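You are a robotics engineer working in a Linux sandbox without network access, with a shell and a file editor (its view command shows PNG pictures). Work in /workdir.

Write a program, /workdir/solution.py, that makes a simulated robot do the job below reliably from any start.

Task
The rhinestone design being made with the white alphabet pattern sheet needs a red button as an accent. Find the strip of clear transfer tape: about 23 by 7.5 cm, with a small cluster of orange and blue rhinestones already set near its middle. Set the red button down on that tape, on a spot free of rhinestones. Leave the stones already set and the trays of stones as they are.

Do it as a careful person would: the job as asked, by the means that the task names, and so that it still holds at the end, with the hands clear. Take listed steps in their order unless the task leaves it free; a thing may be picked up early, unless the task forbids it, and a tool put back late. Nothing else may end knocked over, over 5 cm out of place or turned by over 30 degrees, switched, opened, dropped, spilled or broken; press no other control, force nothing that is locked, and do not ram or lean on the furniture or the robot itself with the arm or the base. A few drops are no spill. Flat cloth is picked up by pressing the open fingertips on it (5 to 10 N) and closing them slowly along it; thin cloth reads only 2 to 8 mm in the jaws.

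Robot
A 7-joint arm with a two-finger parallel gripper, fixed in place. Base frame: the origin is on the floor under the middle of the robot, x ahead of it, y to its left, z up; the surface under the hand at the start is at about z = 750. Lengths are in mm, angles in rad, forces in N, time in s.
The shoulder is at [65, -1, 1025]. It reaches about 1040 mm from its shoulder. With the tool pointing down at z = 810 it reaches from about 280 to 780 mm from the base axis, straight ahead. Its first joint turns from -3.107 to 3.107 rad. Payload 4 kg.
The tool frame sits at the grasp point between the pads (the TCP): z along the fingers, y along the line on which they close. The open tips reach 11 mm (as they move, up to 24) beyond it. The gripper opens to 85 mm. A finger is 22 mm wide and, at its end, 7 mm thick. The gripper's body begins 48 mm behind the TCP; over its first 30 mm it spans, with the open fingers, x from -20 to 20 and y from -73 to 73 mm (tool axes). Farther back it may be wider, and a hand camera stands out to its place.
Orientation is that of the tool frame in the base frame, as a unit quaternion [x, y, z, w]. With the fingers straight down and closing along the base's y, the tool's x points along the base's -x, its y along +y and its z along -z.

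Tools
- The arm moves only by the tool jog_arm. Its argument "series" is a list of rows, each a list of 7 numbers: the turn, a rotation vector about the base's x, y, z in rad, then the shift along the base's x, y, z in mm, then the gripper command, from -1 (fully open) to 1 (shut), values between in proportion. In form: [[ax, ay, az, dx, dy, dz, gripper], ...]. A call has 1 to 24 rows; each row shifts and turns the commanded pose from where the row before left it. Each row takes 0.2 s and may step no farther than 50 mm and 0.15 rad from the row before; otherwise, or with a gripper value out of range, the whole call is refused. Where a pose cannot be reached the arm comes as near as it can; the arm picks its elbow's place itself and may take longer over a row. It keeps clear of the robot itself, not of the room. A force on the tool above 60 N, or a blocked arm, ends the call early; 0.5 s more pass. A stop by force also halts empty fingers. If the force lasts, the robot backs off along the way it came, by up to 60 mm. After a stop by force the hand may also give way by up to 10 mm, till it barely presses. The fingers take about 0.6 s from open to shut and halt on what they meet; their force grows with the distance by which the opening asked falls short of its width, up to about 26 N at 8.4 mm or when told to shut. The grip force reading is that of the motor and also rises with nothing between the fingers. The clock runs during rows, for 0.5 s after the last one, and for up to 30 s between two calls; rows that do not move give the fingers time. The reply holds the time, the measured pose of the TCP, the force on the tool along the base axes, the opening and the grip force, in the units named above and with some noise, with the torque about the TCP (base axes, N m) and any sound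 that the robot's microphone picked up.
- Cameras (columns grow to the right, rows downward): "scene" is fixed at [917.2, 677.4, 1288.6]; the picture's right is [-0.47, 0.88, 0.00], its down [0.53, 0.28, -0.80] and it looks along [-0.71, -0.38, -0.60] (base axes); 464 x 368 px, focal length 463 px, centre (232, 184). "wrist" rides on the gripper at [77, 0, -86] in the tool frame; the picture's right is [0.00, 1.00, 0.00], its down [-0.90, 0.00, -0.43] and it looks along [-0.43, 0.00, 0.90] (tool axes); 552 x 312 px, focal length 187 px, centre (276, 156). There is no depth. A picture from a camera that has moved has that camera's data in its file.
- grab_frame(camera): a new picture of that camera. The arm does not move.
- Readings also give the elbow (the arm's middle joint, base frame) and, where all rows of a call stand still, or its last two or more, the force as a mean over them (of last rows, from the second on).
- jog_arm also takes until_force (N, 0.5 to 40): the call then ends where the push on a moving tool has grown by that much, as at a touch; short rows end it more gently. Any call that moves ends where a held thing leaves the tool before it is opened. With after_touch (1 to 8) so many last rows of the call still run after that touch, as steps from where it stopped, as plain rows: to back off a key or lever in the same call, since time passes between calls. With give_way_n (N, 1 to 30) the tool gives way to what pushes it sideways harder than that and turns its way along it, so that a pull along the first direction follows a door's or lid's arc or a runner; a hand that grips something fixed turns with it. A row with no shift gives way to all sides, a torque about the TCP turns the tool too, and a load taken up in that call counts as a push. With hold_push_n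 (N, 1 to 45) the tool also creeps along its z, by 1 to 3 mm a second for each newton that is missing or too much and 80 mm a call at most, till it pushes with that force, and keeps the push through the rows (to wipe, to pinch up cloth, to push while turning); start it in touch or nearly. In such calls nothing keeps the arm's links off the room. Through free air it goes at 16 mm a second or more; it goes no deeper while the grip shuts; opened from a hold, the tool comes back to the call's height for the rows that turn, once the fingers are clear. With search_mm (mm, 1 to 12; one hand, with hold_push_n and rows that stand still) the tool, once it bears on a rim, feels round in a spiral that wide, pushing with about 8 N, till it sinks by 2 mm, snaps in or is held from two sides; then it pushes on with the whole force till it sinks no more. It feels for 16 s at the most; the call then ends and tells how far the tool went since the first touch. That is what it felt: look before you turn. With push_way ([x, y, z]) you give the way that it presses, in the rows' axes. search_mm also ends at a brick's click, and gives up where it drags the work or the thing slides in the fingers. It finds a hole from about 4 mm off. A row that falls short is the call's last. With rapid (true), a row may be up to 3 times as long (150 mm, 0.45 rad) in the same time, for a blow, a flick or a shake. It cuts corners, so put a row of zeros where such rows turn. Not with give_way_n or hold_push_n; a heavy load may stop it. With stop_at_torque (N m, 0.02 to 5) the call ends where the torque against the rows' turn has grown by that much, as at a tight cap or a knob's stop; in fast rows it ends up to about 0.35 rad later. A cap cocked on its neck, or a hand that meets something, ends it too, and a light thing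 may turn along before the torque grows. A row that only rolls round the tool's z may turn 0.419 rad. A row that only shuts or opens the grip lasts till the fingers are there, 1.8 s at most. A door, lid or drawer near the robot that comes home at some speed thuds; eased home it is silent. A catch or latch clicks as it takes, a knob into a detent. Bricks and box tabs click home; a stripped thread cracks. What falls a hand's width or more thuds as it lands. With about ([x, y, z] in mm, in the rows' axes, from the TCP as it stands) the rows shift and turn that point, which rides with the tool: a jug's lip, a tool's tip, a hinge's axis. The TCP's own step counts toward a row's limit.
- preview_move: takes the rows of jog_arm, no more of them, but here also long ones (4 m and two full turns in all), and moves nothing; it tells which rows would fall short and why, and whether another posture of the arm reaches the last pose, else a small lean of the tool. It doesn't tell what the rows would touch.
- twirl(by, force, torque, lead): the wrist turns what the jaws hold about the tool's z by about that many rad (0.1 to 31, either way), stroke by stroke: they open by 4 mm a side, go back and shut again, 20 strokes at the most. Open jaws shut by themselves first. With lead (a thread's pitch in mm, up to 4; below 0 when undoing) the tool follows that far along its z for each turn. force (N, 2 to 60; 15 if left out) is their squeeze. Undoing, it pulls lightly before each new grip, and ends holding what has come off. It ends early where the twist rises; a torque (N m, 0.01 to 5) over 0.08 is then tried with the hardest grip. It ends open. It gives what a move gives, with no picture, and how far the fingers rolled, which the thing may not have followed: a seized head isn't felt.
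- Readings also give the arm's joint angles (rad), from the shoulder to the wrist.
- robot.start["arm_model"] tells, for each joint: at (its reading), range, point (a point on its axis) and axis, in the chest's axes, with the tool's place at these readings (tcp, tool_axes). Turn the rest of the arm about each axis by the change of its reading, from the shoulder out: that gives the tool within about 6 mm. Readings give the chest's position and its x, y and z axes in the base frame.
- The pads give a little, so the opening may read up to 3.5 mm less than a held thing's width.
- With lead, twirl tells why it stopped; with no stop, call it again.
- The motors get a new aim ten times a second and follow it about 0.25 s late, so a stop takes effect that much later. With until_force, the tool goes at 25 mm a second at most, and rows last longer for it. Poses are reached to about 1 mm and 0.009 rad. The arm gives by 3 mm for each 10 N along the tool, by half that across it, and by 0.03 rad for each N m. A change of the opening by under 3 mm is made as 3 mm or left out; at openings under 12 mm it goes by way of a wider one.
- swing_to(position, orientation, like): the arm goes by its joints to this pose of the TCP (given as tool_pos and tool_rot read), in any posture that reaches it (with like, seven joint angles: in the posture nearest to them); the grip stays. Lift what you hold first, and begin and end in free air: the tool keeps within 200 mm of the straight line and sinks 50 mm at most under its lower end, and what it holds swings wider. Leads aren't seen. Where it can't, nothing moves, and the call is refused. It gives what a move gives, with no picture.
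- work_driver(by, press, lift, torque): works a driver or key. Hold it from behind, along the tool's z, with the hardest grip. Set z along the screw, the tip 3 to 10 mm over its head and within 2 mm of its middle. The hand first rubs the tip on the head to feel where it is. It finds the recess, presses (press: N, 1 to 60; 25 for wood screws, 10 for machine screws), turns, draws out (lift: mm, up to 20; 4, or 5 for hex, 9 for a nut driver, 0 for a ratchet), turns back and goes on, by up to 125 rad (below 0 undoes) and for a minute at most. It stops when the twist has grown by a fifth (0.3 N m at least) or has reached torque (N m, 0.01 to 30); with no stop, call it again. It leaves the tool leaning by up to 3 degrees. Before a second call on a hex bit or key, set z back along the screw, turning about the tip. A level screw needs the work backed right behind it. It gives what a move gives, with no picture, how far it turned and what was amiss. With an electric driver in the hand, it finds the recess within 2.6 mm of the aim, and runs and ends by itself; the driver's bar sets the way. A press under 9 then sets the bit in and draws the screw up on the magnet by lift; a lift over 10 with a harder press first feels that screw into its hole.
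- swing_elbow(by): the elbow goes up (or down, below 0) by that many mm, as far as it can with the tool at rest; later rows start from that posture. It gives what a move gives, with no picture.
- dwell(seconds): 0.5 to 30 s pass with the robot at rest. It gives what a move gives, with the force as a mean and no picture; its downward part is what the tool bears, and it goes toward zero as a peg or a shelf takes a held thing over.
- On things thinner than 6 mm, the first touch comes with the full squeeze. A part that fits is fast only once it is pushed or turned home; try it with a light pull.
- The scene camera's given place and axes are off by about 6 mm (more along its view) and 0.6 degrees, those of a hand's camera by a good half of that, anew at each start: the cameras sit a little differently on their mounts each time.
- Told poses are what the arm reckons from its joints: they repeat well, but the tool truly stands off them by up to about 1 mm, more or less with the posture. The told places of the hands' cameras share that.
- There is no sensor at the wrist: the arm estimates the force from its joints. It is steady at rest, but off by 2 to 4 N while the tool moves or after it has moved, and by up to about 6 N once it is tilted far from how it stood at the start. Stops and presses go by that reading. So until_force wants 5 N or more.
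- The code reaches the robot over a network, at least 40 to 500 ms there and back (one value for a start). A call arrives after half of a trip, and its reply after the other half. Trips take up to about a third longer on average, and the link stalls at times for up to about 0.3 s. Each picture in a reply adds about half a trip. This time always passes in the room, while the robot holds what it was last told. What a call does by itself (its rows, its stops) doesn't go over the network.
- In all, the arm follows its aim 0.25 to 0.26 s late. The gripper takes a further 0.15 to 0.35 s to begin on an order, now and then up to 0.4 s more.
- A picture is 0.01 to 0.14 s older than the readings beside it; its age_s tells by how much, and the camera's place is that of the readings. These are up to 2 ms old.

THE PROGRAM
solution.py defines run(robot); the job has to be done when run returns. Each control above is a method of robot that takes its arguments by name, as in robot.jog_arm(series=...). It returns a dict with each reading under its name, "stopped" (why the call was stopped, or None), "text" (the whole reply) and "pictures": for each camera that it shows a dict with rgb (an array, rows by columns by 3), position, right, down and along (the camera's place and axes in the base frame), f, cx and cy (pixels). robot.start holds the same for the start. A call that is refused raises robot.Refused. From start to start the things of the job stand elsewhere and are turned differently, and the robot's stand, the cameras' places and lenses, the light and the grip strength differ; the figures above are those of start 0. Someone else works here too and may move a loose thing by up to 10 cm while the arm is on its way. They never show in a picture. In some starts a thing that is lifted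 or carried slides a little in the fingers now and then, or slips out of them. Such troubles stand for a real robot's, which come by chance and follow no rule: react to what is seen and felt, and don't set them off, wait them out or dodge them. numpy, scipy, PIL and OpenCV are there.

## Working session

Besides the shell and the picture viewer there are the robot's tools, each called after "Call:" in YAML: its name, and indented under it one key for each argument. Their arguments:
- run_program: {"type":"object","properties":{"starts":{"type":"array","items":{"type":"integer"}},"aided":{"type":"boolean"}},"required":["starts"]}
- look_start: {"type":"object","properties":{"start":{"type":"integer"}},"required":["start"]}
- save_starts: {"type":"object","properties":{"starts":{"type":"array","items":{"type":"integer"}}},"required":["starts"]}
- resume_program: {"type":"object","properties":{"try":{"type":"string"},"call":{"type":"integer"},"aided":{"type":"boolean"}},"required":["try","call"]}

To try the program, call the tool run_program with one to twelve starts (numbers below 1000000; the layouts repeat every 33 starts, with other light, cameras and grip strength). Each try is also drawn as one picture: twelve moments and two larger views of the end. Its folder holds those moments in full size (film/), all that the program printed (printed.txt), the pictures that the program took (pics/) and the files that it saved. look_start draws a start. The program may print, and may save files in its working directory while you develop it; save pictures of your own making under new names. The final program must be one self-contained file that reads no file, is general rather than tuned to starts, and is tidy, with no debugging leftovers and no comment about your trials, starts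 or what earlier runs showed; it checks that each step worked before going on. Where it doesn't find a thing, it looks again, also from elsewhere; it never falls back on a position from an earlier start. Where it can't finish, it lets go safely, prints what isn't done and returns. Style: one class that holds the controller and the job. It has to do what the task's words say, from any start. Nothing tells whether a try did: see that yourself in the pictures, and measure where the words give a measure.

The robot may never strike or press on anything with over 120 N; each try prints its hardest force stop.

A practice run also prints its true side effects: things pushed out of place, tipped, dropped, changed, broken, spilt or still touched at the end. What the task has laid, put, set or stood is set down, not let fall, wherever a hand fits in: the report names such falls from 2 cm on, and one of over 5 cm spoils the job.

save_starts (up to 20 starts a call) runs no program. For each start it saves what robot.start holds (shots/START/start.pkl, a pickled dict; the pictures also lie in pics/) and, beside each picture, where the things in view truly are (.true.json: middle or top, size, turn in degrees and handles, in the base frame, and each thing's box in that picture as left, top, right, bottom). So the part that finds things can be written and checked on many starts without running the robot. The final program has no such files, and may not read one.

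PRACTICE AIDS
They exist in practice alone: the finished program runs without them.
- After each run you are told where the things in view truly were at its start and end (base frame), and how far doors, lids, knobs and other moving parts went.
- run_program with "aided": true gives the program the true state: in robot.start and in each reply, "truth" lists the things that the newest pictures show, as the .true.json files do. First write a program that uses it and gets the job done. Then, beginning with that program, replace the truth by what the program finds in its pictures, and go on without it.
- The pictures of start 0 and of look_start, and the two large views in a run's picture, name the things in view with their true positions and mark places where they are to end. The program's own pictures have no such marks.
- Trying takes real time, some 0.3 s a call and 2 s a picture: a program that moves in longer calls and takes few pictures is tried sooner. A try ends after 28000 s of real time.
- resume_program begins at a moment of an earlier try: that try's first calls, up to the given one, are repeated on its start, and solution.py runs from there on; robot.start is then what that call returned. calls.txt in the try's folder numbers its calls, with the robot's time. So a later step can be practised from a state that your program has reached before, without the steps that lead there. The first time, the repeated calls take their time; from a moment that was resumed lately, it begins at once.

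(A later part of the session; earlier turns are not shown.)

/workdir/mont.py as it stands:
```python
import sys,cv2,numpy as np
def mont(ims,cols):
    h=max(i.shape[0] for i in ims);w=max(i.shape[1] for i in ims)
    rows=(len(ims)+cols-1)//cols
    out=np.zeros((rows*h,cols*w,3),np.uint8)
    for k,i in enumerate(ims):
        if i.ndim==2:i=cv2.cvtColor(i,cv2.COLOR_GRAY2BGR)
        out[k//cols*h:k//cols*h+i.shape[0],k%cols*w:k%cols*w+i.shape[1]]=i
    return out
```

Call:
run_program:
  starts: [0,11,27,7,4,25,32]

```text
start 0: the program ran to its end; ended at 49 s after 32 calls; force stops 0; side effects: none; picture: runs/007_start0/film.png
truly, at the start (base frame, mm): button middle [604.0, 414.0, 752.0], turned -63.0 degrees; transfer tape middle [341.0, 488.0, 750.0], its own corners [[455.0, 518.0, 750.0], [229.0, 525.0, 750.0], [227.0, 457.0, 750.0], [453.0, 450.0, 750.0]], 100% lying open; tray of green stones middle [198.0, 505.0, 755.0], turned 67.0 degrees; tray of purple stones middle [188.0, 586.0, 755.0], turned 131.0 degrees; pattern sheet middle [350.0, 500.0, 750.0], its own corners [[503.0, 598.0, 750.0], [207.0, 612.0, 750.0], [197.0, 402.0, 750.0], [494.0, 388.0, 750.0]], 100% lying open; tray of orange stones middle [276.0, 642.0, 755.0], turned -46.0 degrees; tray of blue stones middle [353.0, 591.0, 756.0], turned 89.0 degrees; yellow sorting tray middle [105.0, 731.0, 755.0], turned -160.0 degrees; squeegee middle [-25.0, 715.0, 756.0], turned -102.0 degrees; wax picker middle [443.0, 399.0, 753.0], turned 131.0 degrees
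truly, at the end (base frame, mm): button middle [390.0, 487.0, 752.0], turned -63.0 degrees; transfer tape middle [341.0, 488.0, 750.0], its own corners [[455.0, 518.0, 750.0], [229.0, 525.0, 750.0], [227.0, 457.0, 750.0], [453.0, 450.0, 750.0]], 100% lying open; pattern sheet middle [350.0, 500.0, 750.0], its own corners [[503.0, 598.0, 750.0], [207.0, 612.0, 750.0], [197.0, 402.0, 750.0], [494.0, 388.0, 750.0]], 100% lying open; wax picker middle [443.0, 399.0, 753.0], turned 131.0 degrees; tray of green stones middle [198.0, 505.0, 755.0], turned 67.0 degrees; tray of blue stones middle [353.0, 591.0, 756.0], turned 88.0 degrees; tray of purple stones middle [188.0, 586.0, 755.0], turned 131.0 degrees; tray of orange stones middle [276.0, 642.0, 755.0], turned -46.0 degrees; button middle [560.0, 652.0, 752.0], turned 180.0 degrees; roll of transfer tape middle [685.0, 385.0, 784.0], turned 180.0 degrees; yellow sorting tray middle [105.0, 731.0, 755.0], turned -160.0 degrees
truly, parts that move: tweezer leg turns from 0 (shut) to 4 (open) degrees: -0 at the start, -0 to -0 on the way, -0 at the end
tape 0.77 0.63 [342.0, 488.0] w68.25
dark 0.39 n129
grasp [604.8, 413.4] tw100 ln0.00 gap22 rolls[[685.0, 383.0]] mc0.60
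touch 0.42 w35.5
settle True -0.11 b[603.7, 414.4]
dark 0.39 n129
touch 1.54 w21.6
dark 0.33 n129
end [48.3, 0.1] [390.0, 486.7]
Done: the red button lies on the tape, clear of the rhinestones.

start 11: the program ran to its end; ended at 49 s after 35 calls; force stops 0; side effects: none; picture: runs/007_start11/film.png
truly, at the start (base frame, mm): button middle [520.0, 600.0, 752.0], turned 180.0 degrees; transfer tape middle [291.0, 638.0, 750.0], its own corners [[405.0, 668.0, 750.0], [179.0, 675.0, 750.0], [177.0, 607.0, 750.0], [403.0, 600.0, 750.0]], 100% lying open; tray of green stones middle [148.0, 656.0, 755.0], turned 67.0 degrees; wax picker middle [393.0, 549.0, 753.0], turned 131.0 degrees; pattern sheet middle [300.0, 650.0, 750.0], its own corners [[453.0, 748.0, 750.0], [156.0, 762.0, 750.0], [147.0, 552.0, 750.0], [444.0, 538.0, 750.0]], 100% lying open; tray of purple stones middle [138.0, 736.0, 755.0], turned 131.0 degrees; tray of blue stones middle [303.0, 742.0, 756.0], turned 89.0 degrees; tray of orange stones middle [226.0, 792.0, 755.0], turned -46.0 degrees
truly, at the end (base frame, mm): button middle [341.0, 637.0, 752.0], turned -180.0 degrees; transfer tape middle [291.0, 638.0, 750.0], its own corners [[405.0, 669.0, 750.0], [179.0, 675.0, 750.0], [177.0, 607.0, 750.0], [403.0, 601.0, 750.0]], 100% lying open; pattern sheet middle [300.0, 650.0, 750.0], its own corners [[453.0, 748.0, 750.0], [156.0, 762.0, 750.0], [147.0, 552.0, 750.0], [444.0, 539.0, 750.0]], 100% lying open; wax picker middle [393.0, 549.0, 753.0], turned 131.0 degrees; tray of blue stones middle [303.0, 742.0, 756.0], turned 89.0 degrees; tray of green stones middle [148.0, 656.0, 755.0], turned 67.0 degrees; tray of purple stones middle [138.0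, 736.0, 755.0], turned 131.0 degrees; button middle [510.0, 700.0, 752.0], turned 180.0 degrees; roll of transfer tape middle [635.0, 535.0, 784.0], turned -180.0 degrees; pink sorting tray middle [646.0, 647.0, 755.0], turned -85.0 degrees; stone brush middle [620.0, 822.0, 755.0], turned -88.0 degrees; pot lid middle [713.0, 585.0, 772.0], turned -180.0 degrees
tape 0.86 0.59 [293.0, 640.0] w69.0
dark 0.33 n76
grasp [522.6, 601.1] tw0 ln0.13 gap37 rolls[[637.0, 533.0]] mc0.55
touch 0.19 w36.4
settle True 0.09 b[520.2, 600.2]
dark 0.35 n76
touch 1.12 w21.6
dark 0.32 n76
end [-50.1, -1.0] [343.4, 638.7]
Done: the red button lies on the tape, clear of the rhinestones.

start 27: the program ran to its end; ended at 60 s after 32 calls; force stops 0; side effects: none; picture: runs/007_start27/film.png
truly, at the start (base frame, mm): button middle [509.0, 475.0, 752.0], turned 47.0 degrees; transfer tape middle [241.0, 588.0, 750.0], its own corners [[355.0, 618.0, 750.0], [129.0, 625.0, 750.0], [127.0, 557.0, 750.0], [353.0, 550.0, 750.0]], 100% lying open; roll of transfer tape middle [585.0, 485.0, 784.0], turned 180.0 degrees; pot lid middle [663.0, 468.0, 772.0], turned 180.0 degrees; wax picker middle [343.0, 499.0, 753.0], turned 131.0 degrees; pot lid middle [663.0, 535.0, 772.0], turned 180.0 degrees
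truly, at the end (base frame, mm): button middle [293.0, 591.0, 752.0], turned 48.0 degrees; transfer tape middle [241.0, 588.0, 750.0], its own corners [[355.0, 618.0, 750.0], [129.0, 625.0, 750.0], [127.0, 557.0, 750.0], [353.0, 550.0, 750.0]], 100% lying open; pattern sheet middle [250.0, 600.0, 750.0], its own corners [[403.0, 698.0, 750.0], [107.0, 712.0, 750.0], [97.0, 502.0, 750.0], [394.0, 488.0, 750.0]], 100% lying open; tray of blue stones middle [253.0, 692.0, 756.0], turned 89.0 degrees; wax picker middle [343.0, 499.0, 753.0], turned 131.0 degrees; tray of green stones middle [98.0, 605.0, 755.0], turned 67.0 degrees; tray of purple stones middle [88.0, 686.0, 755.0], turned 131.0 degrees; button middle [508.0, 650.0, 752.0], turned 180.0 degrees; roll of transfer tape middle [585.0, 485.0, 784.0], turned 180.0 degrees; pink sorting tray middle [596.0, 597.0, 755.0], turned -85.0 degrees; pot lid middle [663.0, 468.0, 772.0], turned 180.0 degrees
truly, parts that move: tweezer leg turns from 0 (shut) to 4 (open) degrees: -0 at the start, -0 to -0 on the way, -0 at the end
tape 0.66 0.57 [240.0, 588.0] w69.0
dark 0.29 n93
grasp [508.7, 474.7] tw130 ln0.00 gap18 rolls[[585.0, 483.0]] mc0.46
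touch -0.17 w36.5
settle True 0.19 b[507.1, 475.3]
dark 0.33 n93
touch 1.04 w21.6
dark 0.27 n93
end [53.1, 4.7] [293.7, 591.2]
Done: the red button lies on the tape, clear of the rhinestones.

start 7: the program ran to its end; ended at 50 s after 32 calls; force stops 0; side effects: none; picture: runs/007_start7/film.png
truly, at the start (base frame, mm): button middle [445.0, 464.0, 752.0], turned 99.0 degrees; transfer tape middle [241.0, 438.0, 750.0], its own corners [[355.0, 468.0, 750.0], [129.0, 475.0, 750.0], [127.0, 407.0, 750.0], [353.0, 400.0, 750.0]], 100% lying open; roll of transfer tape middle [585.0, 335.0, 784.0], turned 180.0 degrees; pot lid middle [663.0, 318.0, 772.0], turned 180.0 degrees; wax picker middle [343.0, 349.0, 753.0], turned 131.0 degrees; pot lid middle [727.0, 320.0, 772.0], turned 180.0 degrees; pot lid middle [663.0, 385.0, 772.0], turned 180.0 degrees
truly, at the end (base frame, mm): button middle [289.0, 434.0, 752.0], turned 99.0 degrees; transfer tape middle [241.0, 438.0, 750.0], its own corners [[355.0, 468.0, 750.0], [129.0, 475.0, 750.0], [127.0, 407.0, 750.0], [353.0, 400.0, 750.0]], 100% lying open; pattern sheet middle [250.0, 450.0, 750.0], its own corners [[403.0, 548.0, 750.0], [107.0, 562.0, 750.0], [97.0, 352.0, 750.0], [394.0, 338.0, 750.0]], 100% lying open; wax picker middle [343.0, 349.0, 753.0], turned 131.0 degrees; tray of blue stones middle [253.0, 541.0, 756.0], turned 89.0 degrees; tray of green stones middle [98.0, 455.0, 755.0], turned 67.0 degrees; tray of purple stones middle [88.0, 536.0, 755.0], turned 131.0 degrees; button middle [460.0, 595.0, 752.0], turned 180.0 degrees; roll of transfer tape middle [585.0, 335.0, 784.0], turned 180.0 degrees; pink sorting tray middle [596.0, 447.0, 755.0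], turned -85.0 degrees; tweezer leg middle [503.0, 647.0, 754.0], turned to -0.0 degrees (shut 0.0, open 4.0); tweezers middle [508.0, 655.0, 754.0], turned 180.0 degrees; stone brush middle [570.0, 622.0, 755.0], turned -88.0 degrees; pot lid middle [663.0, 385.0, 772.0], turned 180.0 degrees
truly, parts that move: tweezer leg turns from 0 (shut) to 4 (open) degrees: -0 at the start, -0 to -0 on the way, -0 at the end
tape 0.71 0.57 [240.0, 436.0] w66.75
dark 0.32 n101
grasp [444.5, 462.0] tw-10 ln0.00 gap88 rolls[[578.0, 336.0]] mc0.50
touch -0.92 w36.0
settle True 0.26 b[445.7, 463.3]
dark 0.27 n101
touch 0.46 w22.0
dark 0.29 n101
end [-49.0, 1.0] [288.5, 433.4]
Done: the red button lies on the tape, clear of the rhinestones.

start 4: the program ran to its end; ended at 56 s after 35 calls; force stops 0; side effects: none; picture: runs/007_start4/film.png
truly, at the start (base frame, mm): button middle [424.0, 603.0, 752.0], turned 112.0 degrees; transfer tape middle [241.0, 488.0, 750.0], its own corners [[355.0, 518.0, 750.0], [129.0, 525.0, 750.0], [127.0, 457.0, 750.0], [353.0, 450.0, 750.0]], 100% lying open; pattern sheet middle [250.0, 500.0, 750.0], its own corners [[403.0, 598.0, 750.0], [107.0, 612.0, 750.0], [97.0, 402.0, 750.0], [394.0, 388.0, 750.0]], 100% lying open; tray of green stones middle [98.0, 505.0, 755.0], turned 67.0 degrees; wax picker middle [343.0, 399.0, 753.0], turned 131.0 degrees; tray of blue stones middle [253.0, 591.0, 756.0], turned 89.0 degrees; tray of purple stones middle [88.0, 586.0, 755.0], turned 131.0 degrees; tray of orange stones middle [176.0, 642.0, 755.0], turned -46.0 degrees; button middle [460.0, 622.0, 752.0], turned 180.0 degrees; roll of transfer tape middle [585.0, 385.0, 784.0], turned 180.0 degrees;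 yellow sorting tray middle [5.0, 731.0, 755.0], turned -160.0 degrees
truly, at the end (base frame, mm): button middle [291.0, 485.0, 752.0], turned 112.0 degrees; transfer tape middle [241.0, 488.0, 750.0], its own corners [[355.0, 518.0, 750.0], [129.0, 525.0, 750.0], [127.0, 457.0, 750.0], [353.0, 450.0, 750.0]], 100% lying open; pattern sheet middle [250.0, 500.0, 750.0], its own corners [[403.0, 598.0, 750.0], [107.0, 612.0, 750.0], [97.0, 402.0, 750.0], [394.0, 388.0, 750.0]], 100% lying open; wax picker middle [343.0, 399.0, 753.0], turned 131.0 degrees; tray of blue stones middle [253.0, 591.0, 756.0], turned 89.0 degrees; tray of green stones middle [98.0, 505.0, 755.0], turned 67.0 degrees; tray of purple stones middle [88.0, 586.0, 755.0], turned 131.0 degrees; tray of orange stones middle [176.0, 642.0, 755.0], turned -46.0 degrees; button middle [460.0, 622.0, 752.0], turned 180.0 degrees; roll of transfer tape middle [585.0, 385.0, 784.0], turned 180.0 degrees; yellow sorting tray middle [5.0, 731.0, 755.0], turned -160.0 degrees; tweezer leg middle [503.0, 697.0, 754.0], turned to -0.0 degrees (shut 0.0, open 4.0); tweezers middle [508.0, 705.0, 754.0], turned 180.0 degrees; stone brush middle [570.0, 672.0, 755.0], turned -88.0 degrees
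truly, parts that move: tweezer leg turns from 0 (shut) to 4 (open) degrees: -0 at the start, -0 to -0 on the way, -0 at the end
tape 0.77 0.57 [240.0, 487.0] w66.75
dark 0.36 n110
grasp [424.1, 601.7] tw-20 ln0.00 gap173 rolls[[582.0, 386.0]] mc0.56
touch -0.08 w36.4
settle True 0.39 b[424.2, 603.2]
dark 0.34 n110
touch 1.04 w21.6
dark 0.35 n110
end [49.9, -1.3] [290.2, 483.9]
Done: the red button lies on the tape, clear of the rhinestones.

start 25: the program ran to its end; ended at 52 s after 33 calls; force stops 0; side effects: none; picture: runs/007_start25/film.png
truly, at the start (base frame, mm): button middle [510.0, 212.0, 752.0], turned 49.0 degrees; transfer tape middle [762.0, 41.0, 750.0], its own corners [[732.0, 155.0, 750.0], [725.0, -71.0, 750.0], [793.0, -73.0, 750.0], [800.0, 153.0, 750.0]], 100% lying open; tweezer leg middle [552.0, 302.0, 754.0], turned to -0.0 degrees (shut 0.0, open 4.0); tweezers middle [545.0, 307.0, 754.0], turned -90.0 degrees; button middle [636.0, 260.0, 752.0], turned -90.0 degrees; tray of orange stones middle [608.0, -24.0, 755.0], turned 44.0 degrees; tray of blue stones middle [658.0, 53.0, 756.0], turned 179.0 degrees; stone brush middle [578.0, 370.0, 755.0], turned 2.0 degrees; pattern sheet middle [750.0, 50.0, 750.0], its own corners [[652.0, 203.0, 750.0], [638.0, -94.0, 750.0], [848.0, -103.0, 750.0], [862.0, 193.0, 750.0]], 100% lying open; yellow sorting tray middle [519.0, -195.0, 755.0], turned -70.0 degrees; tray of purple stones middle [664.0, -113.0, 755.0], turned -139.0 degrees
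truly, at the end (base frame, mm): button middle [765.0, 89.0, 752.0], turned 51.0 degrees; transfer tape middle [762.0, 41.0, 750.0], its own corners [[732.0, 155.0, 750.0], [725.0, -71.0, 750.0], [793.0, -73.0, 750.0], [800.0, 153.0, 750.0]], 100% lying open; tray of blue stones middle [658.0, 53.0, 756.0], turned 179.0 degrees; pattern sheet middle [750.0, 50.0, 750.0], its own corners [[652.0, 203.0, 750.0], [638.0, -94.0, 750.0], [848.0, -103.0, 750.0], [862.0, 193.0, 750.0]], 100% lying open; tray of orange stones middle [608.0, -24.0, 755.0], turned 44.0 degrees; tray of purple stones middle [664.0, -113.0, 755.0], turned -139.0 degrees; tray of green stones middle [744.0, -103.0, 755.0], turned 157.0 degrees; wax picker middle [851.0, 143.0, 753.0], turned -139.0 degrees; button middle [636.0, 260.0, 752.0], turned -90.0 degrees; yellow sorting tray middle [519.0, -195.0, 755.0], turned -70.0 degrees; tweezer leg middle [552.0, 302.0, 754.0], turned to -0.0 degrees (shut 0.0, open 4.0); tweezers middle [545.0, 307.0, 754.0], turned -90.0 degrees; stone brush middle [578.0, 370.0, 755.0], turned 2.0 degrees; pink sorting tray middle [753.0, 396.0, 755.0], turned 5.0 degrees; roll of transfer tape middle [865.0, 385.0, 784.0], turned -90.0 degrees; squeegee middle [535.0, -325.0, 756.0], turned -12.0 degrees
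truly, parts that move: tweezer leg turns from 0 (shut) to 4 (open) degrees: -0 at the start, -0 to -0 on the way, -0 at the end
tape 0.93 0.60 [763.0, 41.0] w69.0
dark 0.48 n110
grasp [509.1, 212.3] tw0 ln0.00 gapinf rolls[] mc0.67
touch -0.78 w35.5
settle True 0.09 b[509.0, 211.6]
dark 0.73 n110
touch 0.43 w21.3
dark 0.49 n110
end [49.0, -1.2] [766.0, 90.0]
Done: the red button lies on the tape, clear of the rhinestones.

start 32: the program ran to its end; ended at 58 s after 35 calls; force stops 0; side effects: none; picture: runs/007_start32/film.png
truly, at the start (base frame, mm): button middle [627.0, 369.0, 752.0], turned -15.0 degrees; transfer tape middle [409.0, 281.0, 750.0], its own corners [[511.0, 222.0, 750.0], [357.0, 386.0, 750.0], [307.0, 340.0, 750.0], [462.0, 175.0, 750.0]], 100% lying open; tray of green stones middle [320.0, 394.0, 755.0], turned 22.0 degrees; pattern sheet middle [424.0, 283.0, 750.0], its own corners [[602.0, 244.0, 750.0], [402.0, 463.0, 750.0], [247.0, 322.0, 750.0], [447.0, 102.0, 750.0]], 100% lying open; tray of purple stones middle [370.0, 458.0, 755.0], turned 86.0 degrees; tray of blue stones middle [491.0, 345.0, 756.0], turned 44.0 degrees; wax picker middle [418.0, 146.0, 753.0], turned 86.0 degrees; tray of orange stones middle [472.0, 436.0, 755.0], turned -91.0 degrees; yellow sorting tray middle [415.0, 620.0, 755.0], turned 155.0 degrees; button middle [670.0, 231.0, 752.0], turned 135.0 degrees; squeegee middle [311.0, 700.0, 756.0], turned -147.0 degrees
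truly, at the end (base frame, mm): button middle [395.0, 300.0, 752.0], turned -15.0 degrees; transfer tape middle [409.0, 281.0, 750.0], its own corners [[511.0, 222.0, 750.0], [357.0, 386.0, 750.0], [307.0, 340.0, 750.0], [462.0, 175.0, 750.0]], 100% lying open; pattern sheet middle [424.0, 283.0, 750.0], its own corners [[602.0, 244.0, 750.0], [402.0, 463.0, 750.0], [247.0, 322.0, 750.0], [447.0, 102.0, 750.0]], 100% lying open; wax picker middle [418.0, 146.0, 753.0], turned 86.0 degrees; tray of blue stones middle [491.0, 345.0, 756.0], turned 44.0 degrees; tray of green stones middle [320.0, 394.0, 755.0], turned 22.0 degrees; tray of purple stones middle [370.0, 458.0, 755.0], turned 86.0 degrees; tray of orange stones middle [472.0, 436.0, 755.0], turned -91.0 degrees; button middle [670.0, 231.0, 752.0], turned 135.0 degrees; roll of transfer tape middle [580.0, -35.0, 784.0], turned 135.0 degrees; yellow sorting tray middle [415.0, 620.0, 755.0], turned 155.0 degrees
truly, parts that move: tweezer leg turns from 0 (shut) to 4 (open) degrees: -0 at the start, -0 to -0 on the way, -0 at the end
tape 0.76 0.62 [413.0, 279.0] w70.5
dark 0.41 n113
grasp [627.9, 370.4] tw0 ln0.00 gapinf rolls[] mc0.59
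touch -0.19 w36.3
settle True -0.21 b[626.5, 368.8]
dark 0.38 n113
touch 0.94 w21.6
dark 0.45 n113
end [28.9, -2.6] [395.4, 302.2]
Done: the red button lies on the tape, clear of the rhinestones.
```

View /workdir/runs/007_start27/film.png

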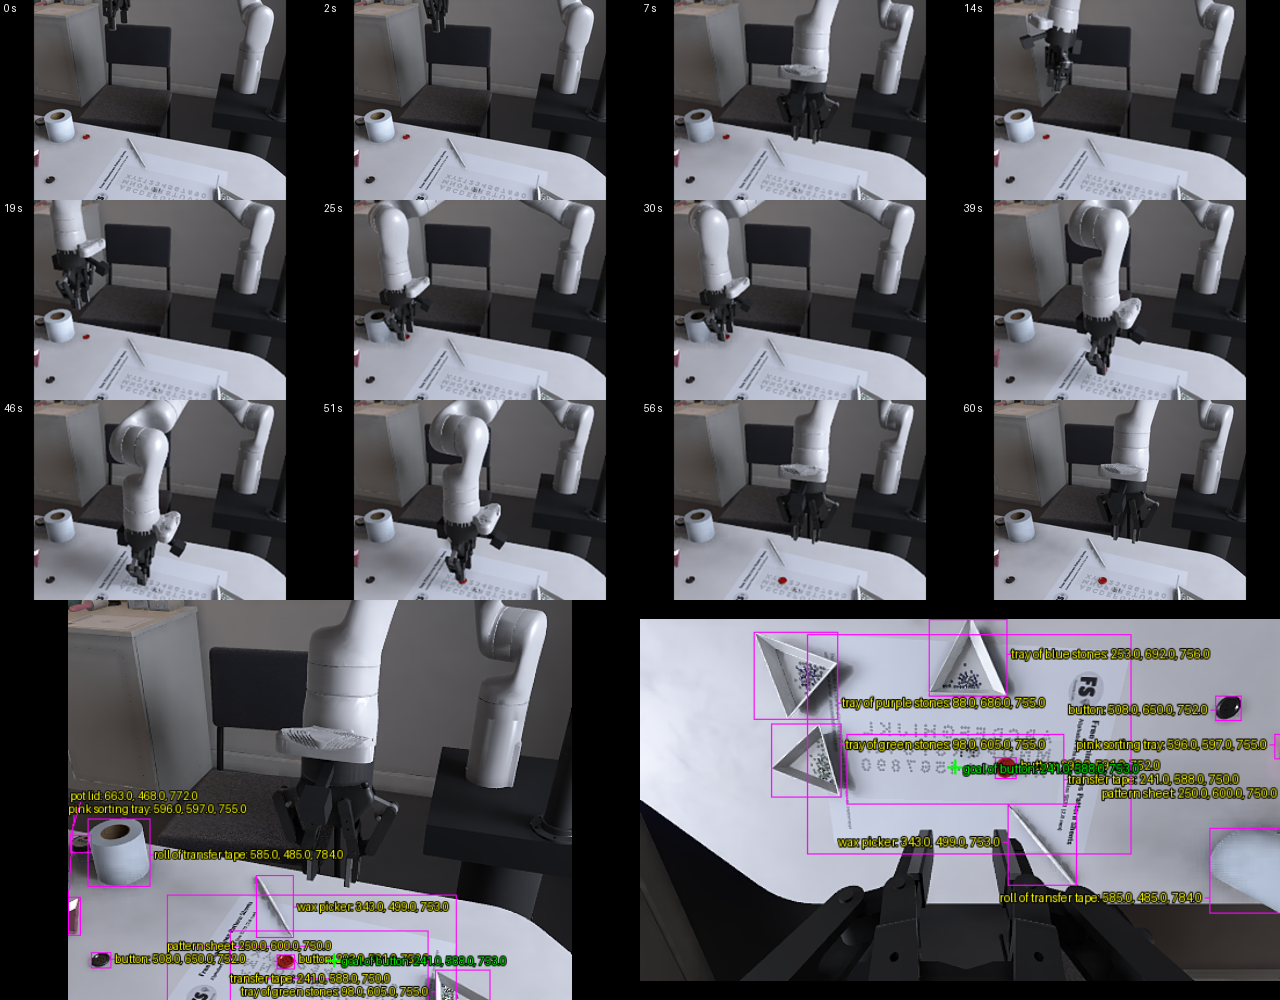

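```bash
cd /workdir && cat > ends.py <<'E'
import sys,glob,cv2
from mont import mont
ims=[]
for d in sorted(glob.glob(f'runs/{sys.argv[1]}_*')):
    f=sorted(glob.glob(d+'/pics/*_wrist.png'))[-1]
    i=cv2.imread(f)[20:200,116:436];i=cv2.resize(i,None,fx=1.6,fy=1.6,interpolation=cv2.INTER_CUBIC)
    cv2.putText(i,d[9:],(5,20),0,.7,(0,160,0),2);ims.append(i)
cv2.imwrite('v/a.png',mont(ims,3))
E
python ends.py 007
```

```text
(no output)
```

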